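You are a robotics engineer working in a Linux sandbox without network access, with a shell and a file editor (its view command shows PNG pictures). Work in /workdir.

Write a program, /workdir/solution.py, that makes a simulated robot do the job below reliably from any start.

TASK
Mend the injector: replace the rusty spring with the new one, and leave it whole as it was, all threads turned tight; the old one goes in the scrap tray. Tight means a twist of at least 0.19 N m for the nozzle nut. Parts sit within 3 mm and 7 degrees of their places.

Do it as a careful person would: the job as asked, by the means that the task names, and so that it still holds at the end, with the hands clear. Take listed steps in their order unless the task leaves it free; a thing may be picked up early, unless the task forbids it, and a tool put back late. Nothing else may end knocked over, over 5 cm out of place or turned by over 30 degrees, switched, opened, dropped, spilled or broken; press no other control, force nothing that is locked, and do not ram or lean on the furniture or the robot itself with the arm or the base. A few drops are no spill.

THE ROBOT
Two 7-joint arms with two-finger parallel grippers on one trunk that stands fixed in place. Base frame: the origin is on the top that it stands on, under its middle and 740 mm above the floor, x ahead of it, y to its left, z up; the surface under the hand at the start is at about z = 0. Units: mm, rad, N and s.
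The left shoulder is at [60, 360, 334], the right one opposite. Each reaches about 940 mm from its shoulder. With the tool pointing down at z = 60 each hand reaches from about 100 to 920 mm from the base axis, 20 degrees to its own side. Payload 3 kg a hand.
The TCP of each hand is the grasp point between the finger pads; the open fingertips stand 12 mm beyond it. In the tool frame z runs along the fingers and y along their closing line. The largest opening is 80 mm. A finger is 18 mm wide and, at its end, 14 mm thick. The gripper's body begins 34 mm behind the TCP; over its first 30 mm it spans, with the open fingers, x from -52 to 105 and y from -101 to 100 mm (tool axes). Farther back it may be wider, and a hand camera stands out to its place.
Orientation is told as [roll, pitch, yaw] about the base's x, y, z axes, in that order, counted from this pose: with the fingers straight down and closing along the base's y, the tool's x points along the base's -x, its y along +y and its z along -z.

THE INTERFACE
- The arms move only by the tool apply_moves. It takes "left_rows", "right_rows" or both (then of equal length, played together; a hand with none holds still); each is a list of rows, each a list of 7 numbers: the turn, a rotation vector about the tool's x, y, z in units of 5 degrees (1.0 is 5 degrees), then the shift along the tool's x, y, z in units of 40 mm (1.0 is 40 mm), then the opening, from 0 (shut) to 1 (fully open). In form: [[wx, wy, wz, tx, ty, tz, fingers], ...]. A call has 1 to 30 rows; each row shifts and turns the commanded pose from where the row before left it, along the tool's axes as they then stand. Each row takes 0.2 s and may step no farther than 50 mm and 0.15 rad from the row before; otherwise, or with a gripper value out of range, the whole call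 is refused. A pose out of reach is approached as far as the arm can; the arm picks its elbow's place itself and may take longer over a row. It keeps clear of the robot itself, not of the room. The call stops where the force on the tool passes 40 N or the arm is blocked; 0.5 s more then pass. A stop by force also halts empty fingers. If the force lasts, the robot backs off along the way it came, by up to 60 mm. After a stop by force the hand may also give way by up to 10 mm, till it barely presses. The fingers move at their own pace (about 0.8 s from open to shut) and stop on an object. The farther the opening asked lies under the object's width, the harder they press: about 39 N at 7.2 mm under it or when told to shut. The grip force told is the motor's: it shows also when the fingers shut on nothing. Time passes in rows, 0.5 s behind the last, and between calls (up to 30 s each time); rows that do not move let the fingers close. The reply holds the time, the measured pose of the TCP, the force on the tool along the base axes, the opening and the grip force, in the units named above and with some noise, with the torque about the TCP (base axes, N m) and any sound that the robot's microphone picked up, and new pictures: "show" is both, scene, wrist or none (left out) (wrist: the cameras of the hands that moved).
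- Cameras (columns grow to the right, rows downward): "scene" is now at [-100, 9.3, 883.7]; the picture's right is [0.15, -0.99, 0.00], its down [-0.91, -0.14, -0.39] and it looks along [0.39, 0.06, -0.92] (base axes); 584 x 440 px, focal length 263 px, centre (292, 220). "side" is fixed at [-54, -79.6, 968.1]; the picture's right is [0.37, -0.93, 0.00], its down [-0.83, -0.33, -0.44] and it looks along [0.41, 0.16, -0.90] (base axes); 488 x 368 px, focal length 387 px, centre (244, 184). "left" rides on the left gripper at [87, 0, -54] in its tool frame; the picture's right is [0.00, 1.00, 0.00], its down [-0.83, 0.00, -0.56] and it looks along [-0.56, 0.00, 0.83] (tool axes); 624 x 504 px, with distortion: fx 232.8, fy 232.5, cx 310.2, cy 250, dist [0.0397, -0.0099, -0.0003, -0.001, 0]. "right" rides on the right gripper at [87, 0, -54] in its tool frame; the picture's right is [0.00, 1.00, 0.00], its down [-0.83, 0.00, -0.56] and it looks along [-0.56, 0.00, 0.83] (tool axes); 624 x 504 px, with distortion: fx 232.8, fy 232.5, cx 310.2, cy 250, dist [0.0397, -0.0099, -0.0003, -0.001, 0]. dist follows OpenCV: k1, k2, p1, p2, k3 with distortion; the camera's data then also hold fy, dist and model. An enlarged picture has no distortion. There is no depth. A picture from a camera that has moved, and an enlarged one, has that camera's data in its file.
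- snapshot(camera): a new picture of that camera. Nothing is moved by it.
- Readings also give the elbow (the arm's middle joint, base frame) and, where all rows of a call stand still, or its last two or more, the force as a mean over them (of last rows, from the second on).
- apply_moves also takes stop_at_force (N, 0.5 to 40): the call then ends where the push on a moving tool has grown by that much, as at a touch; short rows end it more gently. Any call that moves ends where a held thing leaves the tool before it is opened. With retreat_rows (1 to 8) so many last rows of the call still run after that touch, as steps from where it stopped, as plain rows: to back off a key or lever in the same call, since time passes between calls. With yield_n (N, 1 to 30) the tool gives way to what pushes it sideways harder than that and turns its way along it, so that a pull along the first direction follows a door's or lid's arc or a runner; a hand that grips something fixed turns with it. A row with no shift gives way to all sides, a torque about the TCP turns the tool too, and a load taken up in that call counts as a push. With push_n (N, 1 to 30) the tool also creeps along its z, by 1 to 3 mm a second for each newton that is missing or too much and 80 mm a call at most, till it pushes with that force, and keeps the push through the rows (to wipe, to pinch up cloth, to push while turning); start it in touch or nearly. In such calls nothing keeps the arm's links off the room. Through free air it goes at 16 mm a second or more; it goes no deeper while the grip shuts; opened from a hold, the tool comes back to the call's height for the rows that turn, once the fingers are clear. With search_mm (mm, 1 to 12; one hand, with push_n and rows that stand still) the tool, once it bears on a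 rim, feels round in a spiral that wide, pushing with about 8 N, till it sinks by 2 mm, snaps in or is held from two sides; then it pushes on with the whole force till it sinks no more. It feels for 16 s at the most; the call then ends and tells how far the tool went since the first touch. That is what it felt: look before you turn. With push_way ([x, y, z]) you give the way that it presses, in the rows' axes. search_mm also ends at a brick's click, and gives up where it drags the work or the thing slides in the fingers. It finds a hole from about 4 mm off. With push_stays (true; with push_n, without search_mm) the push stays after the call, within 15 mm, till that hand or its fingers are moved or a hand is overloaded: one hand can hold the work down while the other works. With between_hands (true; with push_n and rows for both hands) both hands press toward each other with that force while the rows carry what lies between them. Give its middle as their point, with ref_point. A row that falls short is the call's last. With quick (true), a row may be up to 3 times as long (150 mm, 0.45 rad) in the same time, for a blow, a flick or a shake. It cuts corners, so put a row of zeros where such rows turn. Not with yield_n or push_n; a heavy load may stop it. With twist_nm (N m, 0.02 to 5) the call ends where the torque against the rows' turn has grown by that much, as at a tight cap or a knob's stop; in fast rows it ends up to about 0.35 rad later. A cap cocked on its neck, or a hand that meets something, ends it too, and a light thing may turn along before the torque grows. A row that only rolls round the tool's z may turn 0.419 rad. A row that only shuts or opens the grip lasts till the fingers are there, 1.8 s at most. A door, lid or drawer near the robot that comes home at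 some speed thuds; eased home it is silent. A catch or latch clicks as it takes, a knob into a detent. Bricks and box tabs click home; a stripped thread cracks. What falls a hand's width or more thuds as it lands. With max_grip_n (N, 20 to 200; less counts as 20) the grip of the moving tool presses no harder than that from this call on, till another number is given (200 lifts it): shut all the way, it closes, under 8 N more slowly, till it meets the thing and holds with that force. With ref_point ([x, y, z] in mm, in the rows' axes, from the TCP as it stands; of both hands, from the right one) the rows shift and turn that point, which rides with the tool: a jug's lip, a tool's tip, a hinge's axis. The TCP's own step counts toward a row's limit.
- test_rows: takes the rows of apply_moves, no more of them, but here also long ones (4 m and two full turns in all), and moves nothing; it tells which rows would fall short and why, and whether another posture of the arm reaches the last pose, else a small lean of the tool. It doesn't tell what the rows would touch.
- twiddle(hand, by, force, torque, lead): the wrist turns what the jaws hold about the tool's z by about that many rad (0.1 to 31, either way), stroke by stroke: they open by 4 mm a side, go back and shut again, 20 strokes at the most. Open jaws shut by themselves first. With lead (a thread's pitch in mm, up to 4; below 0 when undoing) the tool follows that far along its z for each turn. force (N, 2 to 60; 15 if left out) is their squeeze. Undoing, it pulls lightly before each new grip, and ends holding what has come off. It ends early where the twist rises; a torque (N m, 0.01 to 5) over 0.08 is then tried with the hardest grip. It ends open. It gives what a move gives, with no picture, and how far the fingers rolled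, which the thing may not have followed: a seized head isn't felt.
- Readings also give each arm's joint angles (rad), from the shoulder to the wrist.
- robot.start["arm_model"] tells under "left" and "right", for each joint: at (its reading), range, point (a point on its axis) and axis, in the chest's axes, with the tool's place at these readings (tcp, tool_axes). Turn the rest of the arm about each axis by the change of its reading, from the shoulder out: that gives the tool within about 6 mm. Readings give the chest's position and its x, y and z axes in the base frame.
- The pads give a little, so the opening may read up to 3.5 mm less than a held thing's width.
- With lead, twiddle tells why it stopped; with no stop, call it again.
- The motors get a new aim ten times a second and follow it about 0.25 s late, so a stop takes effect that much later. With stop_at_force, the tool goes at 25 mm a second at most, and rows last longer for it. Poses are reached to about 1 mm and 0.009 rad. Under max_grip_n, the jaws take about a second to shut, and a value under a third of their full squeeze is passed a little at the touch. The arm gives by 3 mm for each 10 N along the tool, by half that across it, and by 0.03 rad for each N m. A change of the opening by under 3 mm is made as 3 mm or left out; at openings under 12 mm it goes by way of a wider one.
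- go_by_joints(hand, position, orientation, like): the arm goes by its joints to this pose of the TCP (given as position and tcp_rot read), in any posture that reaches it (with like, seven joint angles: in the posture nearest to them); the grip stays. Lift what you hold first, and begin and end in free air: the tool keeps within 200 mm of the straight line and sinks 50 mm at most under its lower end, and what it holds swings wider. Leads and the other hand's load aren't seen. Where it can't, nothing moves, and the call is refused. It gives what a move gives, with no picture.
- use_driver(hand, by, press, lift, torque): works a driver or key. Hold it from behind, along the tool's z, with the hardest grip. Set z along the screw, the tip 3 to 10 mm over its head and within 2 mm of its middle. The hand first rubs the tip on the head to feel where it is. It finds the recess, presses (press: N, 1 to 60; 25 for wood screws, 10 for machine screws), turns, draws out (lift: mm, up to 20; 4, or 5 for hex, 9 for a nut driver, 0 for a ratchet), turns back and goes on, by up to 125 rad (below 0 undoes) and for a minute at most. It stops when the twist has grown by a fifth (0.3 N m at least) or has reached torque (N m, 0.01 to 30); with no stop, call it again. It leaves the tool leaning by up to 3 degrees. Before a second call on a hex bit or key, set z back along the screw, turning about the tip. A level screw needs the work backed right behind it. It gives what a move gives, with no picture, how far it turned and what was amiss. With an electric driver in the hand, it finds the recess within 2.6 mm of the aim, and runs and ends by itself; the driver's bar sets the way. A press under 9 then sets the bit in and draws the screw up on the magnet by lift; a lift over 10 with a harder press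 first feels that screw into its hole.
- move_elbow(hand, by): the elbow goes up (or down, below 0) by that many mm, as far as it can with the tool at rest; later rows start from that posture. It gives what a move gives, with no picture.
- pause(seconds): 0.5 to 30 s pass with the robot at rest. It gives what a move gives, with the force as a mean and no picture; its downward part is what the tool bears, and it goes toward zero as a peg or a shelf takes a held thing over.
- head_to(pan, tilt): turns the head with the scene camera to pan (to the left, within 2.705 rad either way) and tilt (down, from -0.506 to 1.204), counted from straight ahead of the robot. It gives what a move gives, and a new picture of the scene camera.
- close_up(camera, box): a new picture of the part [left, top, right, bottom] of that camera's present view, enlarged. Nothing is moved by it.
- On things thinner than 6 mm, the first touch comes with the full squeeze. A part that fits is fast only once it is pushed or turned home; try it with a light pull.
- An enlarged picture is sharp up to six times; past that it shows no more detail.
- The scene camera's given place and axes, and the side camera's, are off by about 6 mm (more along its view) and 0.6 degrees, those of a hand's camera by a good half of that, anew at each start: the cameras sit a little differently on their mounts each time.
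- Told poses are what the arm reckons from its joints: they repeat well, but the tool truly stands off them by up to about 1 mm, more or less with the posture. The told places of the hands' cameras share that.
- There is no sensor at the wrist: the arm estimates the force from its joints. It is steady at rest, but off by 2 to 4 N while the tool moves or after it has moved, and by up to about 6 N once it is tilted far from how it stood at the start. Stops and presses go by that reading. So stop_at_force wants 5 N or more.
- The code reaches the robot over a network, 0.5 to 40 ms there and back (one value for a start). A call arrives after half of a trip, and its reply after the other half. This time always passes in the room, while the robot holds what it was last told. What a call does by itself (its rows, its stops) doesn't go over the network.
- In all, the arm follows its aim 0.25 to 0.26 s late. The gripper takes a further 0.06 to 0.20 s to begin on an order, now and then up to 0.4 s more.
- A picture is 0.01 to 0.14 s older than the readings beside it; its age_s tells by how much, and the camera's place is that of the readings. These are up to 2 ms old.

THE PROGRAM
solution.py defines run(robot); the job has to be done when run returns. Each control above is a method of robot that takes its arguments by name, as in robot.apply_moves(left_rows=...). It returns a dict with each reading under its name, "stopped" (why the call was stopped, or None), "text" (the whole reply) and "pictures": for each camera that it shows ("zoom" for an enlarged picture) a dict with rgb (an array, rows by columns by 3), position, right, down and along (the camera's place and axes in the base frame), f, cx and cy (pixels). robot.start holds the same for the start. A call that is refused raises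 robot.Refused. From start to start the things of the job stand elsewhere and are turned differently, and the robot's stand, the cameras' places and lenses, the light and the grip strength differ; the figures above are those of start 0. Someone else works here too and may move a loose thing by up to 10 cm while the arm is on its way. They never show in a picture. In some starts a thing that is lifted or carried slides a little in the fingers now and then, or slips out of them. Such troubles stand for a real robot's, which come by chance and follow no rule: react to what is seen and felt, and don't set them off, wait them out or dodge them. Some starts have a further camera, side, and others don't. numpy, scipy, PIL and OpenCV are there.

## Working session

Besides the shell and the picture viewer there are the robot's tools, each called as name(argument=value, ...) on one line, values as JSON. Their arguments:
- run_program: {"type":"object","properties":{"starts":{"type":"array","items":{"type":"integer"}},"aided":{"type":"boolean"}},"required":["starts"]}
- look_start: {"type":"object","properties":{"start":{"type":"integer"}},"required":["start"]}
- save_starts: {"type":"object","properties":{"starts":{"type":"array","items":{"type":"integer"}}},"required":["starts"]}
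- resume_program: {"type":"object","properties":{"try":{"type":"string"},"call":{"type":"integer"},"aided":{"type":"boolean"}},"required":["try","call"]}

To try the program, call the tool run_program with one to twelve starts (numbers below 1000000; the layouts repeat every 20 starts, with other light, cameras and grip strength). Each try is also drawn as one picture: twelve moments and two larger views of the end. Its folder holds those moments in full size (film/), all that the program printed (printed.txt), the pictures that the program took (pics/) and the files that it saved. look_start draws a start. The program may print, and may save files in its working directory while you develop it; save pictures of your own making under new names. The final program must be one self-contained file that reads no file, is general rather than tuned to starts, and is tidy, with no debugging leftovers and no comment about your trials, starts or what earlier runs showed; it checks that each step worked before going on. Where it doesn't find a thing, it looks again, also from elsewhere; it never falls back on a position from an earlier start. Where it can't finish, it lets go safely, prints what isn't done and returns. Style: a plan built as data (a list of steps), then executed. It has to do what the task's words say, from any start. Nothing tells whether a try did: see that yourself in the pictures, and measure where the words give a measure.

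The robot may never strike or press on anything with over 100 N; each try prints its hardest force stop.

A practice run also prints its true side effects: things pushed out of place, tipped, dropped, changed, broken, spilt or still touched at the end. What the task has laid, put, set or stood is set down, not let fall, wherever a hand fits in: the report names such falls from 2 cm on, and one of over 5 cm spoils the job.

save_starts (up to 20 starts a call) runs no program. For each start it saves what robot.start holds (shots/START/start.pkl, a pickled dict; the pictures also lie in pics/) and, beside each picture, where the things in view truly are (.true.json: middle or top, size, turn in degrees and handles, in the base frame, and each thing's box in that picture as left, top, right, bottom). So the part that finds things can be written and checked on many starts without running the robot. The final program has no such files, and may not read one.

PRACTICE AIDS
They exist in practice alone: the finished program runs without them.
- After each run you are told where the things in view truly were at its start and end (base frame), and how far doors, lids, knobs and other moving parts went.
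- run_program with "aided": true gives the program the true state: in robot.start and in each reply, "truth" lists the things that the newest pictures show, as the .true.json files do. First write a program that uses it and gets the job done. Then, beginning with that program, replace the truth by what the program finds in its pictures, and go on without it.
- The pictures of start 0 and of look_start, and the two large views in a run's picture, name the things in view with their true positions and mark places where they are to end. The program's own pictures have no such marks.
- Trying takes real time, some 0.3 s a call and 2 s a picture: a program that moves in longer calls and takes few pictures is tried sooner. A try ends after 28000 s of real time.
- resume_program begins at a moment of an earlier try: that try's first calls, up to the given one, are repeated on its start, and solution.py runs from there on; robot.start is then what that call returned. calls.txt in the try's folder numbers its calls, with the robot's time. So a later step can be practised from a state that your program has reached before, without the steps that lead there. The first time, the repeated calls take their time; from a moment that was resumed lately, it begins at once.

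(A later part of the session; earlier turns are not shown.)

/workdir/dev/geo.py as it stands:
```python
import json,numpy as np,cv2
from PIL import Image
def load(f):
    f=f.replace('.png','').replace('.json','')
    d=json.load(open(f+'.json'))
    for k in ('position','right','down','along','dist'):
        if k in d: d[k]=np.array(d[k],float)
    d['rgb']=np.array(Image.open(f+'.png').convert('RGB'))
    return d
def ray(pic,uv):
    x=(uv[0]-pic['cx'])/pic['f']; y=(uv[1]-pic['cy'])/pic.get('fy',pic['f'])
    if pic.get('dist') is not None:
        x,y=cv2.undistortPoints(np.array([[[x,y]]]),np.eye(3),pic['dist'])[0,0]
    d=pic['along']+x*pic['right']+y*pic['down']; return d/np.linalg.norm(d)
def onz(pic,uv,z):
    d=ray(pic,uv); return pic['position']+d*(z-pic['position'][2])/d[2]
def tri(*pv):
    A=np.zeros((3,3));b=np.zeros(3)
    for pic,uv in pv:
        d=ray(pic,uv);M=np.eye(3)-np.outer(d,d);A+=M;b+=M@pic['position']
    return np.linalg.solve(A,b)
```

run_program(starts=[2], aided=true)

```text
start 2: the program ran to its end; ended at 93 s after 60 calls; force stops 3, the hardest at 61 N; side effects: none; picture: runs/012_start2/film.png
truly, at the start (base frame, mm): new spring middle [766.0, -77.0, 15.0], turned 95.0 degrees; nozzle middle [595.0, -130.0, 164.0], turned 90.0 degrees; nozzle nut middle [595.0, -130.0, 126.0], turned 90.0 degrees; scrap tray top [521.0, 12.0, 4.0], turned 55.0 degrees; scrap tray middle [521.0, 12.0, 14.0], turned 55.0 degrees; leaflet middle [309.0, -225.0, 133.0], turned 93.0 degrees; carton middle [318.0, 231.0, 23.0], turned 87.0 degrees
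truly, at the end (base frame, mm): new spring middle [766.0, -77.0, 15.0], turned 95.0 degrees; nozzle middle [595.0, -130.0, 164.0], turned 90.0 degrees; nozzle nut middle [595.0, -130.0, 126.0], turned 90.0 degrees; scrap tray top [521.0, 12.0, 4.0], turned 55.0 degrees; scrap tray middle [521.0, 12.0, 14.0], turned 55.0 degrees; leaflet middle [309.0, -225.0, 133.0], turned 93.0 degrees; carton middle [318.0, 231.0, 23.0], turned 87.0 degrees; carton middle [329.0, -506.0, 28.0], turned 92.0 degrees
   26.5 [652.2, 3.9, 336.9] [0.013, -0.004, 2.051] F [0.4, -0.5, 0.3] M [-0.02, 0.03, 0.08] gap 80.0 0.1 stopped in row 4 (left hand): the force on the tool passed its limit at 50 N (the readings are from after the stop) (hand on the other arm); the commanded pose is now the measured one
     | right hand out of reach, approached as far as the arm can: row 3 (row 3: the arm would meet the other arm; short by 9.0 mm and 0.0 rad)
     | stops so far: 1, the hardest at 50 N
     | stopped in row 4 (left hand): the force on the tool passed its limit at 50 N (the readings are from after the stop) (hand on the other arm); the commanded pose is now the measured one
   27.4 [639.4, 3.7, 336.4] [0.016, -0.003, 2.016] F [0.5, -1.0, -0.2] M [0.09, 0.09, 0.1] gap 80.0 0.0 stopped in row 3 (left hand): the force on the tool passed its limit at 55 N (the readings are from after the stop) (hand on the other arm); the commanded pose is now the measured one
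     | right hand out of reach, approached as far as the arm can: row 2 (row 2: the arm would meet the other arm; short by 30.0 mm and 0.0 rad)
     | stops so far: 2, the hardest at 55 N
     | stopped in row 3 (left hand): the force on the tool passed its limit at 55 N (the readings are from after the stop) (hand on the other arm); the commanded pose is now the measured one
   28.3 [628.4, 4.0, 336.3] [0.033, -0.007, 2.073] F [0.2, 0.6, -0.6] M [-0.18, 0.14, 0.19] gap 80.0 0.1 stopped in row 2 (right hand): the force on the tool passed its limit at 61 N (the readings are from after the stop) (hand on the other arm); the commanded pose is now the measured one
     | right hand out of reach, approached as far as the arm can: row 2 (row 2: the arm would meet the other arm; short by 29.0 mm and 0.105 rad)
     | stops so far: 3, the hardest at 61 N
     | stopped in row 2 (right hand): the force on the tool passed its limit at 61 N (the readings are from after the stop) (hand on the other arm); the commanded pose is now the measured one
```

```bash
cd /workdir; cat > /tmp/a.py <<'EOF'
import sys; sys.path.insert(0,'/workdir/dev')
from common import *; from kin0 import *
import pickle
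np.set_printoptions(suppress=True,linewidth=200)
L,M=pickle.load(open('runs/012_start2/L.pkl','rb')); m=M['right']
def ik(q,p,R,n=30):
    q=np.array(q)
    P,A,t0,Q0=fk(m,q,[0,0,334]); rv=Rot.from_matrix(R@Q0.T).as_rotvec()
    for i in range(1,n+3):
        s=min(1,i/n); pt=t0+(p-t0)*s; Rt=Rot.from_rotvec(rv*s).as_matrix()@Q0
        P,A,t,Q=fk(m,q,[0,0,334])
        J=np.vstack([np.cross(A,t-P).T/1000,A.T]); e=np.r_[(pt-t)/1000,Rot.from_matrix(Rt@Q.T).as_rotvec()]
        q=q+np.linalg.pinv(J)@e
    return q
pq=None
for tag,c,ms,q,F,Mo in L:
    e=(ms[0]-c[0]).round(1); w=(Rot.from_matrix(ms[1]@c[1].T).as_rotvec()*1000).round()
    if tag=='tour': print(c[0],np.round(q,2),'minnorm',ik(pq,*c).round(2),e)
    else: print(tag,e,w,F,Mo[2])
    pq=q
EOF
python3 /tmp/a.py
```

```text
start [0. 0. 0.] [0. 0. 0.] [-0.1, -0.1, -0.1] -0.02
[ 600. -130.  380.] [ 0.25  0.09  0.16  1.83 -0.02  1.22  0.42] minnorm [ 0.25  0.09  0.16  1.83 -0.02  1.22  0.41] [0.4 0.3 0.1]
[ 600. -130.  380.] [ 0.19  0.09  0.22  1.83 -0.02  1.22 -1.15] minnorm [ 0.19  0.09  0.22  1.83 -0.02  1.22 -1.15] [0.5 0.3 0. ]
[ 600. -130.  380.] [ 0.13  0.09  0.28  1.83 -0.03  1.22 -2.72] minnorm [ 0.13  0.09  0.28  1.83 -0.03  1.22 -2.72] [0.1 0.3 0.4]
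[ 600. -130.  240.] [ 0.16  0.13  0.24  2.27 -0.39  0.46 -2.42] minnorm [ 0.16  0.13  0.24  2.27 -0.38  0.45 -2.42] [ 0.2  0.7 -0.3]
[ 600. -130.  240.] [ 0.1   0.19  0.24  2.12  0.42  0.76 -1.52] minnorm [ 0.11  0.19  0.23  2.13  0.42  0.76 -1.53] [ 0.3 -0.2 -0.5]
[ 600. -130.  240.] [ 0.41  0.22 -0.    2.04  0.    0.88  1.1 ] minnorm [ 0.42  0.22 -0.01  2.03  0.    0.89  1.1 ] [-0.2  0.3 -0.7]
[ 750. -250.  300.] [0.16 0.5  0.   1.44 0.   1.2  0.15] minnorm [ 0.16  0.5  -0.    1.45  0.    1.19  0.16] [ 0.3 -0.3 -0.2]
[ 750. -250.  100.] [-0.04  0.76  0.24  1.58 -0.22  0.82 -1.3 ] minnorm [-0.04  0.76  0.23  1.58 -0.22  0.83 -1.29] [ 0.6  0.1 -0.2]
[ 750. -250.  300.] [-0.07  0.51  0.29  1.46 -0.15  1.19 -1.34] minnorm [-0.07  0.51  0.29  1.45 -0.15  1.2  -1.33] [-0.2 -1.  -0.9]
[700.   0. 330.] [ 0.24  0.67  0.43  1.15 -0.26  1.37 -1.46] minnorm [ 0.24  0.67  0.43  1.15 -0.27  1.37 -1.46] [-0.2 -0.4 -0.7]
[652.2   3.9 336.9] [-0.28  1.19  1.63  1.31 -1.2   1.74 -0.99] minnorm [ 0.21  0.52  0.45  1.38 -0.22  1.31 -1.38] [0. 0. 0.]
[639.4   3.7 336.4] [-0.32  1.18  1.64  1.37 -1.18  1.72 -0.92] minnorm [-0.32  1.18  1.65  1.37 -1.19  1.73 -0.92] [0. 0. 0.]
[628.4   4.  336.3] [-0.33  1.18  1.66  1.4  -1.18  1.74 -0.96] minnorm [-0.33  1.18  1.65  1.4  -1.17  1.74 -0.96] [0. 0. 0.]
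[ 500. -400.  380.] [-1.55  1.4   2.12  2.21 -1.09  1.88 -0.79] minnorm [-1.55  1.39  2.12  2.21 -1.08  1.88 -0.79] [ 2.2 -0.7 -2.3]
[ 600. -130.  380.] [-0.85  0.87  1.7   1.78 -0.86  1.52  0.96] minnorm [-0.85  0.87  1.7   1.77 -0.86  1.54  0.96] [ 0.8 -1.1 -1.9]
a [ 2.4  1.1 -0.4] [ 0. -7.  5.] [-0.6, -0.2, -1.2] 0.11
down2 [ 2.6  0.9 -0.9] [ 0. -7.  5.] [-1.6, -0.7, -1.3] 0.27
down2 [ 2.6  1.5 -1. ] [ 0. -7.  5.] [0.0, 1.1, 0.6] 0.28
down2 [ 2.4  1.1 -0.5] [ 0. -7.  5.] [-0.5, -0.2, 0.6] 0.24
down2 [ 3.4  1.3 -0.9] [ 0. -7.  5.] [-0.5, -1.1, 0.6] 0.2
down2 [ 3.3  0.8 -0.9] [ 0. -7.  5.] [0.2, -0.1, 0.4] 0.24
down2 [ 2.9  1.1 -1.2] [ 0. -7.  5.] [-0.9, 0.1, 0.2] 0.24
pause [ 2.9  1.1 -1.1] [ 0. -7.  5.] [-0.7, 0.0, 0.2] 0.25
pause [ 2.9  1.1 -1.1] [ 0. -7.  5.] [-0.9, 0.1, 0.2] 0.26
pause [ 2.9  1.1 -1.1] [ 0. -7.  5.] [-0.9, 0.1, 0.1] 0.26
side [ 2.5  1.1 -1.1] [ 0. -7.  5.] [-0.8, 0.0, 0.3] 0.25
side [ 2.9  1.3 -1.1] [ 0. -7.  5.] [-1.1, -0.1, -1.0] 0.2
side [ 2.6  1.2 -0.9] [ 0. -7.  5.] [-0.9, 0.4, -0.9] 0.2
side [ 3.1  1.6 -0.9] [ 0. -7.  5.] [-1.5, 0.1, -1.3] 0.23
a [ 2.7  1.5 -1.6] [  5. -10.   7.] [-1.2, -0.6, -0.4] 0.22
down5 [ 2.6  1.4 -0.8] [ 5. -9.  7.] [0.0, -2.4, 0.6] 0.27
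down5 [ 2.9  1.1 -1.3] [ 5. -9.  7.] [-1.1, -0.6, 0.1] 0.35
down5 [ 2.9  1.2 -0.9] [ 5. -9.  7.] [-1.4, -1.7, -0.8] 0.34
down5 [ 2.9  1.  -1.3] [ 5. -9.  7.] [-0.5, -1.1, -0.6] 0.34
down5 [ 2.9  0.9 -1.1] [ 5. -9.  7.] [0.0, -0.2, 0.2] 0.17
down5 [ 3.2  0.8 -0.9] [  5. -10.   7.] [3.0, 0.3, 1.4] 0.04
pause [ 3.1  0.8 -0.8] [  5. -10.   7.] [3.0, 0.2, 1.1] 0.04
pause [ 3.1  0.8 -0.8] [  5. -10.   7.] [3.1, 0.2, 1.3] 0.05
pause [ 3.1  0.8 -0.8] [  5. -10.   7.] [2.9, 0.3, 1.3] 0.04
side [ 3.4  1.1 -1.1] [ 5. -9.  7.] [3.3, -0.4, 0.6] -0.02
side [ 2.9  1.1 -1.1] [  5. -10.   7.] [3.1, -0.4, 0.7] -0.04
side [ 2.6  1.1 -1.1] [  5. -10.   7.] [3.1, -0.2, 0.5] -0.04
side [ 3.3  1.2 -1.1] [ 5. -9.  7.] [1.4, -0.2, 0.8] -0.09
a [ 2.8  1.  -0.8] [ 8. -8.  7.] [-0.2, -1.4, 2.3] 0.18
down1 [ 3.   0.8 -1.4] [ 8. -8.  7.] [-2.0, -0.8, 1.0] 0.31
down1 [ 2.8  0.6 -1.1] [ 8. -8.  7.] [0.4, -0.1, 1.7] 0.37
down1 [ 3.   1.1 -1.8] [ 8. -8.  7.] [-0.4, 0.1, 0.0] 0.38
down1 [ 2.9  0.7 -1.3] [ 8. -8.  7.] [-1.2, 0.5, -0.1] 0.49
down1 [ 3.   1.  -1.5] [ 8. -6.  7.] [-0.5, 1.6, 0.2] 0.4
down1 [ 3.1  1.1 -0.7] [ 8. -8.  7.] [-1.2, 0.8, 1.5] 0.28
pause [ 3.1  1.1 -0.6] [ 8. -8.  7.] [-1.2, 0.8, 1.4] 0.28
pause [ 3.1  1.1 -0.6] [ 8. -8.  7.] [-1.2, 0.9, 1.3] 0.29
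pause [ 3.1  1.1 -0.6] [ 8. -8.  7.] [-1.2, 0.9, 1.4] 0.31
side [ 2.7  1.1 -0.6] [ 8. -8.  7.] [-1.1, 0.8, 1.5] 0.29
side [ 3.3  1.4 -0.7] [ 8. -8.  7.] [-1.2, 0.3, 0.5] 0.24
side [ 2.9  1.5 -0.7] [ 8. -8.  7.] [-1.2, 0.4, 0.4] 0.25
side [ 2.5  1.5 -0.7] [ 8. -8.  7.] [-1.2, 0.3, 0.7] 0.23
```

```bash
cd /workdir
python3 - <<'EOF'
import pickle,numpy as np,cv2
from PIL import Image
L=pickle.load(open('runs/011_start0/log.pkl','rb'))
print([(i,l['tag']) for i,l in enumerate(L)])
idx=[0,1,2,3,4,5,19,20,22,23,27,29,30,31,36,37,38,39,44,45,46,47,48,49]
ims=[cv2.resize(L[i]['pic']['rgb'],(312,252),interpolation=cv2.INTER_AREA) for i in idx]
Image.fromarray(np.vstack([np.hstack(ims[k:k+6]) for k in range(0,24,6)])).save('/tmp/m.png')
EOF
```

```text
[(0, 'nut'), (1, 'nut'), (2, 'nut'), (3, 'nut'), (4, 'nut'), (5, 'nut'), (6, 'nut'), (7, 'nut'), (8, 'held nut'), (9, 'table nut'), (10, 'table nut'), (11, 'table nut'), (12, 'nozzle'), (13, 'nozzle'), (14, 'nozzle'), (15, 'nozzle'), (16, 'nozzle'), (17, 'nozzle'), (18, 'nozzle'), (19, 'held nozzle'), (20, 'cage'), (21, 'cage'), (22, 'cage'), (23, 'cage'), (24, 'cage'), (25, 'cage'), (26, 'cage'), (27, 'held cage'), (28, 'seat'), (29, 'seat'), (30, 'seat'), (31, 'seat'), (32, 'seat'), (33, 'seat'), (34, 'seat'), (35, 'held seat'), (36, 'seat on nut'), (37, 'rusty'), (38, 'rusty'), (39, 'rusty'), (40, 'rusty'), (41, 'rusty'), (42, 'rusty'), (43, 'rusty'), (44, 'held rusty'), (45, 'body'), (46, 'body'), (47, 'body'), (48, 'body'), (49, 'body'), (50, 'body'), (51, 'body'), (52, 'held spring'), (53, 'held seat'), (54, 'held cage'), (55, 'held nozzle'), (56, 'held nut')]
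```

View /tmp/m.png

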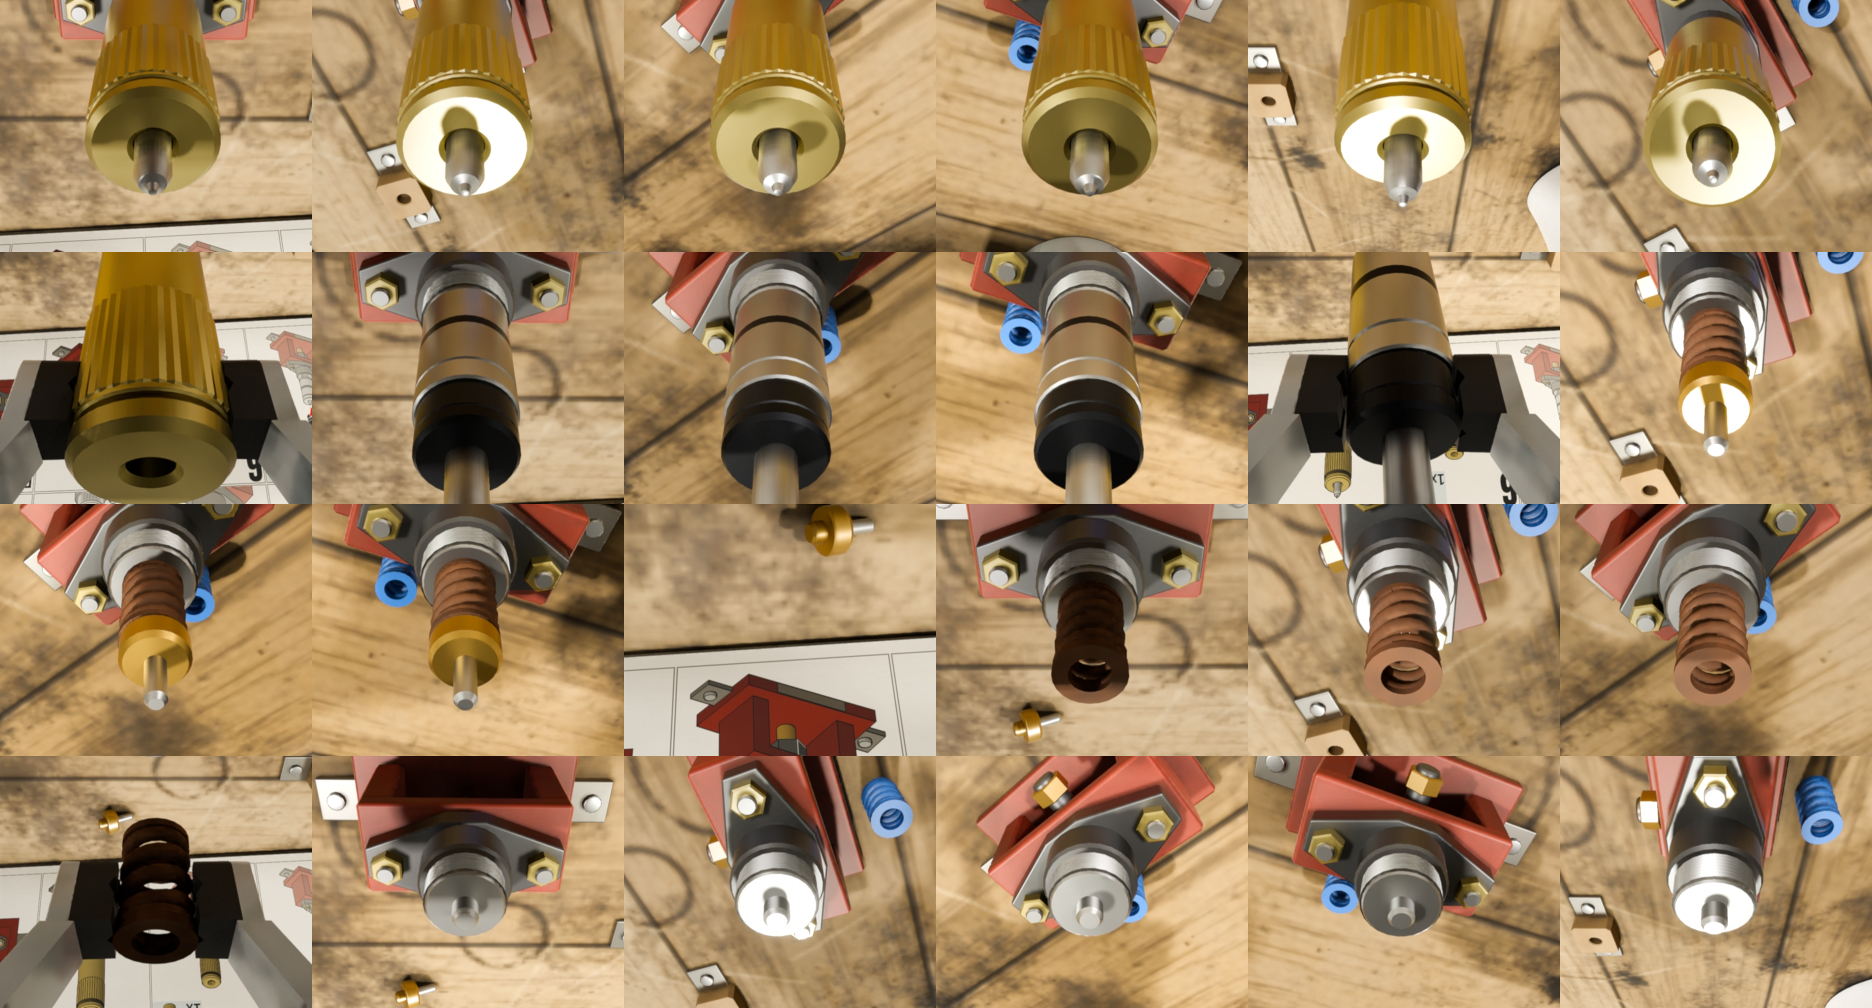

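```bash
mkdir -p /workdir/src; cd /workdir; cat > src/00_head.py <<'EOF'
"""Mend the injector: strip it, swap the rusty spring for the new one, build it up again.

Lengths are in mm, forces in N; yaw and tilt of the hand are in degrees.
"""
import itertools
from dataclasses import dataclass, field

import cv2
import numpy as np
from scipy.spatial.transform import Rotation

UP = np.array([0.0, 0.0, 1.0])
FINGERS_DOWN = np.diag([-1.0, 1.0, -1.0])


class Trouble(Exception):
    """A step cannot be finished."""


def unit(vector):
    return vector / np.linalg.norm(vector, axis=-1, keepdims=True)


def turn(vector):
    return cv2.Rodrigues(np.asarray(vector, float))[0]


def turn_of(matrix):
    return Rotation.from_matrix(matrix).as_rotvec()


def about_z(degrees):
    return turn(np.radians(degrees) * UP)


def turn_between(start, end):
    axis = np.cross(start, end)
    size = np.linalg.norm(axis)
    return turn(axis / size * np.arctan2(size, start @ end)) if size > 1e-9 else np.eye(3)


def at_height(point, z):
    return np.array([point[0], point[1], z], float)


def grid(*axes):
    return np.stack(np.meshgrid(*axes, indexing="ij"), -1).reshape(-1, len(axes)).astype(float)


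def spread(reach, step):
    count = int(round(reach / step))
    return np.arange(-count, count + 1) * float(step)

EOF
cat > src/20_view.py <<'EOF'

# ---------------------------------------------------------------- pictures

def sample(image, pixels):
    """Bilinear values of an image at pixels (..., 2); zero outside."""
    flat = pixels.reshape(-1, 2).astype(np.float32)
    count = len(flat)
    flat = np.pad(flat, ((0, -count % 1024), (0, 0))).reshape(-1, 1024, 2)
    values = cv2.remap(image, flat, None, cv2.INTER_LINEAR)
    return values.reshape(-1, *image.shape[2:])[:count].reshape(*pixels.shape[:-1], *image.shape[2:])


class View:
    """A picture with its camera; mount is the camera's measured shift and turn on its bracket."""

    def __init__(self, picture, mount=None):
        self.picture = picture
        self.rgb = picture.get("rgb")
        self.focal = np.array([picture["f"], picture.get("fy", picture["f"])])
        self.centre = np.array([picture["cx"], picture["cy"]]) - 0.5
        self.dist = picture.get("dist")
        self.maps = {}
        self.remount(np.zeros(6) if mount is None else mount)

    def remount(self, mount):
        axes = np.array([self.picture[key] for key in ("right", "down", "along")], float)
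        self.origin = self.picture["position"] + mount[:3] @ axes
        self.axes = turn(mount[3:]) @ axes

    def depth(self, points):
        return (points - self.origin) @ self.axes[2]

    def project(self, points):
        local = (points - self.origin) @ self.axes.T
        flat = local[..., :2] / np.maximum(local[..., 2:], 1.0)
        if self.dist is not None:
            k1, k2, p1, p2 = self.dist[:4]
            x, y = flat[..., 0], flat[..., 1]
            square = np.minimum(x * x + y * y, 4.0)
            bulge = 1 + k1 * square + k2 * square ** 2
            flat = np.stack([x * bulge + 2 * p1 * x * y + p2 * (square + 2 * x * x),
                             y * bulge + 2 * p2 * x * y + p1 * (square + 2 * y * y)], -1)
        return flat * self.focal + self.centre

    def inside(self, pixels, border=3):
        size = np.array(self.rgb.shape[1::-1])
        return ((pixels > border) & (pixels < size - 1 - border)).all(-1)

    def normals(self, points, tangents):
        along = unit(self.project(points + 0.05 * tangents) - self.project(points) + 1e-12)
        return np.stack([-along[..., 1], along[..., 0]], -1)

    def tensor(self):
        """Edge strength, in units of the picture's grain, and the doubled direction of its gradient."""
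        if "tensor" not in self.maps:
            soft = cv2.GaussianBlur(np.log(self.rgb.astype(np.float32) + 25), (0, 0), 1.1)
            dx = cv2.Scharr(soft, -1, 1, 0) / 32
            dy = cv2.Scharr(soft, -1, 0, 1) / 32
            tone = np.eye(3, dtype=np.float32) * 2 - 0.4
            dx, dy = dx @ tone, dy @ tone
            double = np.dstack([(dx * dx - dy * dy).sum(2), 2 * (dx * dy).sum(2)])
            energy = np.linalg.norm(double, axis=2) + 1e-12
            grain = max(0.012, 2.0 * np.sqrt(np.median(energy)))
            self.maps["tensor"] = np.sqrt(energy) / grain, double / energy[..., None]
        return self.maps["tensor"]

    def edges(self, blur):
        """Thinned edges, spread over about so many pixels, as doubled directions."""
        if "thin" not in self.maps:
            strength, double = self.tensor()
            angle = 0.5 * np.arctan2(double[..., 1], double[..., 0])
            across = np.dstack([np.cos(angle), np.sin(angle)])
            here = np.dstack(np.meshgrid(*map(np.arange, self.rgb.shape[1::-1])))
            crest = (strength >= sample(strength, here + across)) & (strength >= sample(strength, here - across))
            weight = crest * strength ** 2 / (1 + strength ** 2)
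            self.maps["thin"] = (double * weight[..., None]).astype(np.float32)
        if blur not in self.maps:
            wide = cv2.GaussianBlur(self.maps["thin"], (0, 0), blur) * (2.5 * blur)
            self.maps[blur] = wide / np.maximum(1.0, np.linalg.norm(wide, axis=2, keepdims=True))
        return self.maps[blur]

    def support(self, points, normals, blur):
        """How well edges of the picture lie on model points (..., n, 3), from 0 to 1 for each."""
        double = np.stack([normals[..., 0] ** 2 - normals[..., 1] ** 2, 2 * normals[..., 0] * normals[..., 1]], -1)
        return (sample(self.edges(blur), self.project(points)) * double).sum(-1)

    def nearest_edges(self, pixels, normals, reach):
        """Distance along each normal to the best edge that runs the right way, and its weight."""
        strength, double = self.tensor()
        steps = spread(reach + 1, 0.5)
        line = pixels[:, None] + steps[:, None] * normals[:, None]
        wanted = np.stack([normals[:, 0] ** 2 - normals[:, 1] ** 2, 2 * normals[:, 0] * normals[:, 1]], -1)
        agree = (sample(double, line) * wanted[:, None]).sum(-1)[:, 1:-1]
        value = sample(strength, line)
        before, middle, after = value[:, :-2], value[:, 1:-1], value[:, 2:]
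        weight = (middle > before) * (middle >= after) * np.clip(3 * agree - 2, 0, 1) * middle ** 2 / (1 + middle ** 2)
        best = np.argmax(weight * np.exp(-(steps[1:-1] / reach) ** 2 * 1.5), 1)
        rows = np.arange(len(pixels))
        around = sample(strength, line[rows, best + 1][:, None] + spread(1, 1)[:, None] * normals[:, None])
        bend = np.minimum(around[:, 0] - 2 * around[:, 1] + around[:, 2], -1e-6)
        shift = np.clip(0.5 * (around[:, 0] - around[:, 2]) / bend, -0.6, 0.6)
        return steps[best + 1] + shift, weight[rows, best]

EOF
cat > src/15_shape.py <<'EOF'

@dataclass
class Shape:
    """A turned part: its outer profile and further visible rings, as (height, radius)."""

    profile: list
    marks: list = field(default_factory=list)
    unseen: list = field(default_factory=list)

    @property
    def height(self):
        return self.profile[-1][0]

    @property
    def radius(self):
        return max(radius for _, radius in self.profile)

    def outline(self, eye, pitch=1.0):
        """Points and tangents of the edges seen from eye, all in the part's own frame."""
        points, tangents = [], []
        for z, radius in self.profile + self.marks:
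            if (z, radius) not in self.unseen:
                angles = np.linspace(0, 2 * np.pi, max(8, int(2 * np.pi * radius / pitch)), endpoint=False)
                cos, sin = np.cos(angles), np.sin(angles)
                points.append(np.column_stack([radius * cos, radius * sin, z + 0 * cos]))
                tangents.append(np.column_stack([-sin, cos, 0 * cos]))
        for (low, radius), (high, above) in zip(self.profile, self.profile[1:]):
            if radius == above and high - low > 3 and np.hypot(*eye[:2]) > 1.5 * radius:
                heights = np.arange(low + 0.5, high, pitch * 0.6)
                for side in (-1, 1):
                    angle = np.arctan2(eye[1], eye[0]) + side * np.arccos(radius / np.hypot(*eye[:2]))
                    points.append(radius * np.array([np.cos(angle), np.sin(angle), 0]) + heights[:, None] * UP)
                    tangents.append(np.tile(UP, (len(heights), 1)))
        points, tangents = np.vstack(points), np.vstack(tangents)
        rays = points[:, None] + np.geomspace(0.5, 100, 36)[:, None] * unit(eye - points)[:, None]
        seen = ~self.holds(rays, -0.1).any(1)
        return points[seen], tangents[seen]

    def holds(self, points, margin=0.0):
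        heights, radii = np.array(self.profile).T
        radius = np.interp(points[..., 2], heights + 1e-6 * np.arange(len(heights)), radii, -9, -9)
        return np.hypot(points[..., 0], points[..., 1]) < radius + margin

EOF
cat > dev/prof.py <<'EOF'
import sys,pickle,glob,copy; sys.path.insert(0,'/workdir/dev')
for f in ('00_head','15_shape','20_view'): exec(open(f'/workdir/src/{f}.py').read())
from geo import load
from PIL import Image
np.set_printoptions(suppress=True,linewidth=200,precision=2)
L=pickle.load(open('/workdir/runs/011_start0/log.pkl','rb'))
def draw(v,shape,base,col=(0,255,0),im=None):
    im=v.rgb.copy() if im is None else im
    P,T=shape.outline(v.origin-base,1.2)
    for u in v.project(P+base):
        if v.inside(u): im[int(round(u[1])):int(round(u[1]))+2,int(round(u[0])):int(round(u[0]))+2]=col
    return im
def coarse(v,shape,base,rng=5):
    for reach,step,blur in ((rng,1,5),(1.5,.3,2)):
        P,T=shape.outline(v.origin-base,1.5); N=v.normals(P+base,T)
        G=grid(*[spread(reach,step)]*3); s=v.support(P+base+G[:,None],N,blur).mean(1); base=base+G[s.argmax()]
    return base,s.max()
def rzmap(views,bases,zr,rr,step=.1):
    Z=np.arange(*zr,step);Rr=np.arange(*rr,step); out=np.zeros((len(Z),len(Rr)))
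    for v,b in zip(views,bases):
        e=v.origin-b; a=np.arctan2(e[1],e[0])+np.radians(np.linspace(-100,100,60))
        d=np.column_stack([np.cos(a),np.sin(a),0*a]);T=np.column_stack([-np.sin(a),np.cos(a),0*a])
        for i,z in enumerate(Z):
            P=b+Rr[:,None,None]*d+z*UP
            out[i]+=v.support(P,v.normals(P,T),1.0).mean(1)/len(views)
    return Z,Rr,out
def peaks(Z,Rr,out,th=.3):
    from scipy.ndimage import maximum_filter
    m=(out==maximum_filter(out,size=(9,17)))&(out>th)
    return [(round(Z[i],1),round(Rr[j],1),round(out[i,j],2)) for i,j in zip(*np.nonzero(m))]
EOF
cat > /tmp/a.py <<'EOF'
exec(open('/workdir/dev/prof.py').read())
X=np.array([255,80,0.])
nut=Shape([(85,18),(130,18),(130,18.5),(158,18.5),(158,17),(161,17),(161,18),(164,18),(166,16),(166,5),(177,5),(180,2.5),(183,.6)],[(166,7.5)])
ims=[]
for l in L[:6]:
    v=View(l['pic']); b,s=coarse(v,nut,X); print(b,s, v.axes@(b-X)); ims.append(draw(v,nut,b))
Image.fromarray(np.vstack([np.hstack(ims[:3]),np.hstack(ims[3:])])).save('/tmp/m.png')
for l in L[:8]:
    p,R=l['pose']; v=View(l['pic']); print(R.T@(v.origin-p), np.degrees(turn_of(v.axes@R@np.array([[0,1,0],[-.8268,0,-.5626],[-.5626,0,.8268]]).T)))
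EOF
python3 /tmp/a.py
```

```text
[252.8  79.3   6.5] 0.5470863515431752 [-0.71  1.84 -6.61]
[255.4  78.4   6.2] 0.5629915277311325 [-0.91  2.35 -5.9 ]
[257.5  79.8   6.5] 0.5891615879060587 [-1.46  1.99 -6.52]
[256.5  82.    6.5] 0.6242786080841172 [-1.37  1.92 -6.55]
[256.   75.5   6.5] 0.5340243962509029 [-1.01  2.64 -7.45]
[255.7  79.4   6.5] 0.6172089545563042 [-0.92  1.43 -6.34]
[ 86.7   0.3 -54. ] [ 0.04  0.06 -0.05]
[ 86.25   0.31 -54.03] [-0.    0.01 -0.06]
[ 86.08  -0.37 -53.83] [-0.09  0.   -0.1 ]
[ 86.89  -0.36 -54.13] [-0.   -0.03 -0.15]
[ 86.1   -0.07 -53.78] [-0.03  0.1  -0.01]
[ 86.54   0.43 -53.75] [-0.02 -0.   -0.08]
[ 87.06   0.27 -53.53] [ 0.   -0.06 -0.04]
[ 86.69   0.27 -54.07] [ 0.01  0.08 -0.1 ]
```

View /tmp/m.png

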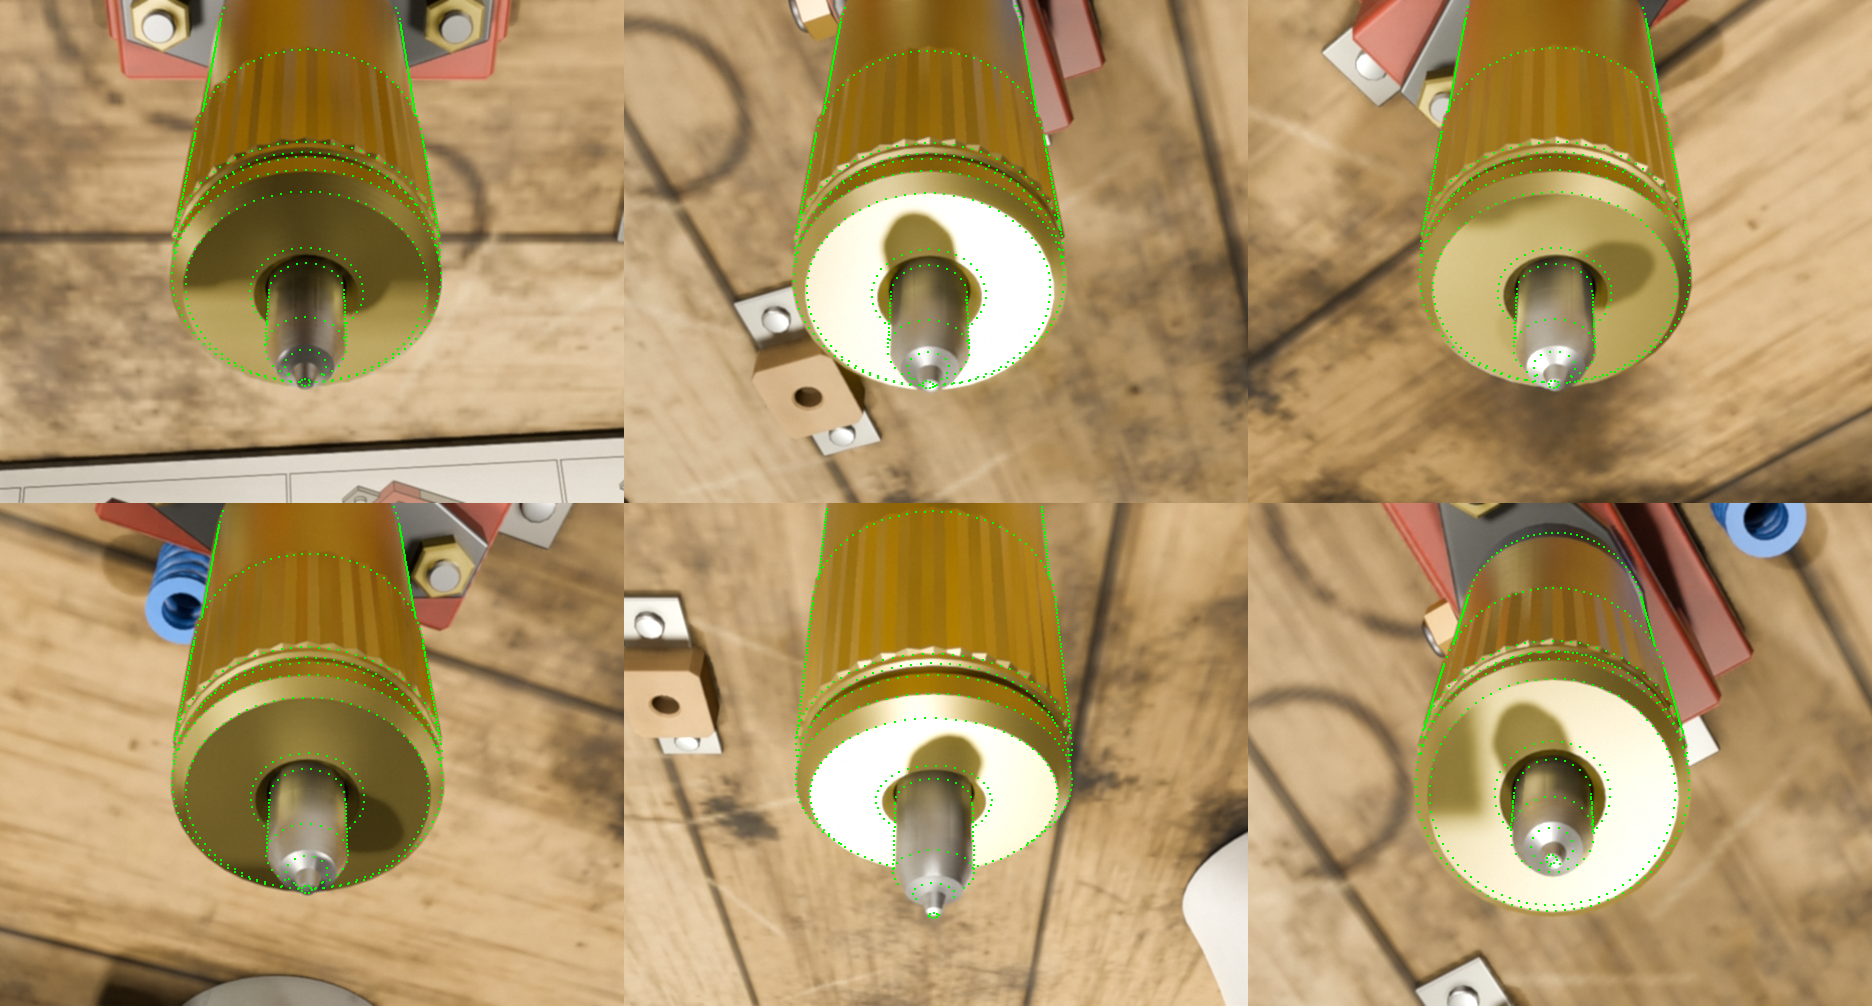

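```bash
cd /workdir; cat >> dev/prof.py <<'EOF'
from scipy.optimize import least_squares
NOM=np.array([[0,1,0],[-.8268,0,-.5626],[-.5626,0,.8268]])
def from_tcp(l):
    p,R=l['pose']; pic=dict(l['pic']); pic['position']=p+R@[86.6,0,-54]
    pic['right'],pic['down'],pic['along']=NOM@R.T; return pic
def bundle(groups,mount,fix_mount=False,reaches=(6,4,3,2,2),free_rings=True,tilt=False):
    """groups: dict(views, shape, xy, rings=[(z,r)..])"""
    for reach in reaches:
        obs=[]
        for gi,g in enumerate(groups):
            for v in g['views']:
                v.remount(mount); base=np.r_[g['xy'],0]
                for ri,(z,r) in enumerate(g['rings']):
                    a=np.linspace(0,2*np.pi,max(20,int(6*r)),endpoint=False); d=np.column_stack([np.cos(a),np.sin(a),0*a]); P=r*d+z*UP
                    rays=P[:,None]+np.geomspace(1.5,100,36)[:,None]*unit(v.origin-base-P)[:,None]
                    ok=~g['shape'].holds(rays,-.3).any(1); uv=v.project(P+base); ok&=v.inside(uv,8)
                    if not ok.any(): continue
                    d=d[ok];P=P[ok];uv=uv[ok]; N=v.normals(P+base,np.cross(UP,d)); off,w=v.nearest_edges(uv,N,reach)
                    k=w>.4
                    if k.any(): obs.append((gi,v,ri,d[k],uv[k]+off[k,None]*N[k],N[k],w[k]))
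        idx=np.cumsum([6]+[2+2*len(g['rings']) for g in groups])
        x0=np.concatenate([mount]+[np.r_[g['xy'],np.ravel(g['rings'])] for g in groups])
        def res(x):
            out=[]
            for g in groups:
                for v in g['views']: v.remount(x[:6])
            for gi,v,ri,d,uv,N,w in obs:
                o=idx[gi]; z,r=x[o+2+2*ri:o+4+2*ri]
                out.append(((v.project(np.r_[x[o:o+2],z]+r*d)-uv)*N).sum(1)*w)
            pri=(x-x0)*.5; 
            if fix_mount: pri[:6]*=1e5
            return np.concatenate(out+[pri])
        s=least_squares(res,x0,loss='soft_l1',f_scale=.7,x_scale=np.r_[1,1,1,.01,.01,.01,np.ones(len(x0)-6)],max_nfev=8)
        x=s.x; mount=x[:6]
        for gi,g in enumerate(groups):
            g['xy']=x[idx[gi]:idx[gi]+2]; g['rings']=x[idx[gi]+2:idx[gi+1]].reshape(-1,2)
            g['n']=[sum(len(o[3]) for o in obs if o[0]==gi and o[2]==ri) for ri in range(len(g['rings']))]
        r=res(x)[:-len(x0)]
    print('n',len(r),'rms',np.sqrt((r**2).mean()).round(3),'mount',mount[:3],np.degrees(mount[3:]))
    for g in groups: print('  ',g['xy'],[(round(float(z),2),round(float(r),2),n) for (z,r),n in zip(g['rings'],g['n'])])
    return mount
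EOF
cat > /tmp/a.py <<'EOF'
exec(open('/workdir/dev/prof.py').read())
X=np.array([255,80,0.])
for src in (lambda l:l['pic'],from_tcp):
  best=[]
  for k in (1,1.02,1.04):
    nut=Shape([(85,18*k),(130,18*k),(130,18.5*k),(158,18.5*k),(158,17*k),(161,17*k),(161,18*k),(164,18*k),(166,16*k),(166,5),(180,5),(182,2.5),(183,.6)],[(166,7*k)])
    vs=[View(src(l)) for l in L[:8]]
    D=np.array([v.axes@(coarse(v,nut,X,8)[0]-X) for v in vs]); print(k,D[:,2],D.mean(0))
  nut=Shape([(85,18.3),(164,18.3),(166,16.3),(166,5),(180,5),(182,2.5),(183,.6)])
  k=1
  D=np.array([1.1,-2,6.5])
  g=dict(views=vs[:7],shape=nut,xy=X[:2],rings=[(166,16),(164,18),(166,7)])
  m=bundle([g],np.r_[-D,0,0,0]*np.r_[1,1,1,1,1,1]*-1,reaches=(12,8,6,4,3,2))
EOF
python3 /tmp/a.py
```

```text
1 [-8.16 -7.51 -7.17 -6.94 -7.59 -7.31 -8.05 -6.09] [-0.98  1.99 -7.35]
1.02 [-5.05 -4.49 -4.6  -3.92 -4.87 -5.98 -5.   -4.13] [-0.97  2.3  -4.75]
1.04 [-2.33 -3.08 -2.59 -3.11 -2.59 -3.07 -2.5  -2.6 ] [-1.02  2.6  -2.73]
n 1210 rms 0.65 mount [  0.58 -15.02 -26.27] [-0.45 -0.24 -0.24]
   [254.79  80.19] [(147.55, 22.06, 544), (144.67, 24.65, 666), (153.94, 8.46, 0)]
1 [-7.75 -8.21 -7.88 -8.47 -7.83 -9.4  -7.19 -5.67] [-1.02  2.01 -7.8 ]
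1.02 [-5.05 -5.19 -5.56 -4.79 -5.22 -5.1  -5.43 -4.14] [-1.05  2.32 -5.06]
1.04 [-3.   -2.66 -2.98 -1.23 -2.92 -3.42 -3.23 -2.77] [-1.04  2.64 -2.78]
n 1042 rms 0.624 mount [ -0.67 -11.35 -16.25] [-0.42 -0.62  0.22]
   [254.85  79.82] [(152.73, 20.36, 459), (150.06, 22.74, 583), (159.17, 7.72, 0)]
```

```bash
cd /workdir; cat > /tmp/a.py <<'EOF'
exec(open('/workdir/dev/prof.py').read())
import matplotlib
X=np.array([255,80,0.])
m=np.array([1,-2.6,2.7,0,0,0])
for src in (lambda l:l['pic'],from_tcp):
  vs=[View(src(l),m) for l in L[:8]]
  nut=Shape([(85,18.7),(164,18.7),(166,16.6),(166,5),(180,5),(182,2.5),(183,.6)])
  g=dict(views=vs,shape=nut,xy=X[:2],rings=[(166,16.6),(164,18.7),(166,7)])
  bundle([g],m,reaches=(6,4,3,2))
EOF
sed -i 's/^import matplotlib$//' /tmp/a.py; python3 /tmp/a.py
cat > /tmp/b.py <<'EOF'
exec(open('/workdir/dev/prof.py').read())
X=np.array([255,80,0.]); m=np.array([1,-2.6,2.7,0,0,0])
ims=[]
for name,idx,zr in (('nut',range(0,7),(120,186)),('noz',range(20,27),(100,166)),('seat',range(28,35),(90,156)),('rusty',range(37,44),(70,136)),('body',range(45,52),(50,116))):
    vs=[View(L[i]['pic'],m) for i in idx]
    Z,R,o=rzmap(vs,[X]*len(vs),zr,(0.5,22),.2)
    im=cv2.applyColorMap((np.clip(o[::-1]/.6,0,1)*255).astype('u1'),cv2.COLORMAP_INFERNO)[...,::-1]; im=cv2.resize(im,None,fx=3,fy=3)
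    for z in range(zr[0],zr[1],2): cv2.putText(im,str(z) if z%4==0 else '-',(0,int((Z[-1]-z)*15)+5),0,.35,(0,255,255),1)
    for r in range(2,22,2): cv2.putText(im,str(r),(int((r-.5)*15)-3,12),0,.35,(0,255,255),1)
    ims.append(im)
Image.fromarray(np.hstack(ims)).save('/tmp/m.png')
EOF
python3 /tmp/b.py
```

```text
n 1645 rms 0.839 mount [ 0.61 -1.77  3.51] [-0.16 -0.19 -0.06]
   [254.92  80.31] [(166.53, 16.59, 670), (164.43, 18.54, 753), (166.52, 6.93, 222)]
n 1384 rms 0.747 mount [-0.82 -2.03  4.08] [-0.32 -0.74  0.34]
   [254.94  79.91] [(165.72, 16.62, 653), (163.59, 18.57, 535), (165.67, 6.94, 196)]
```

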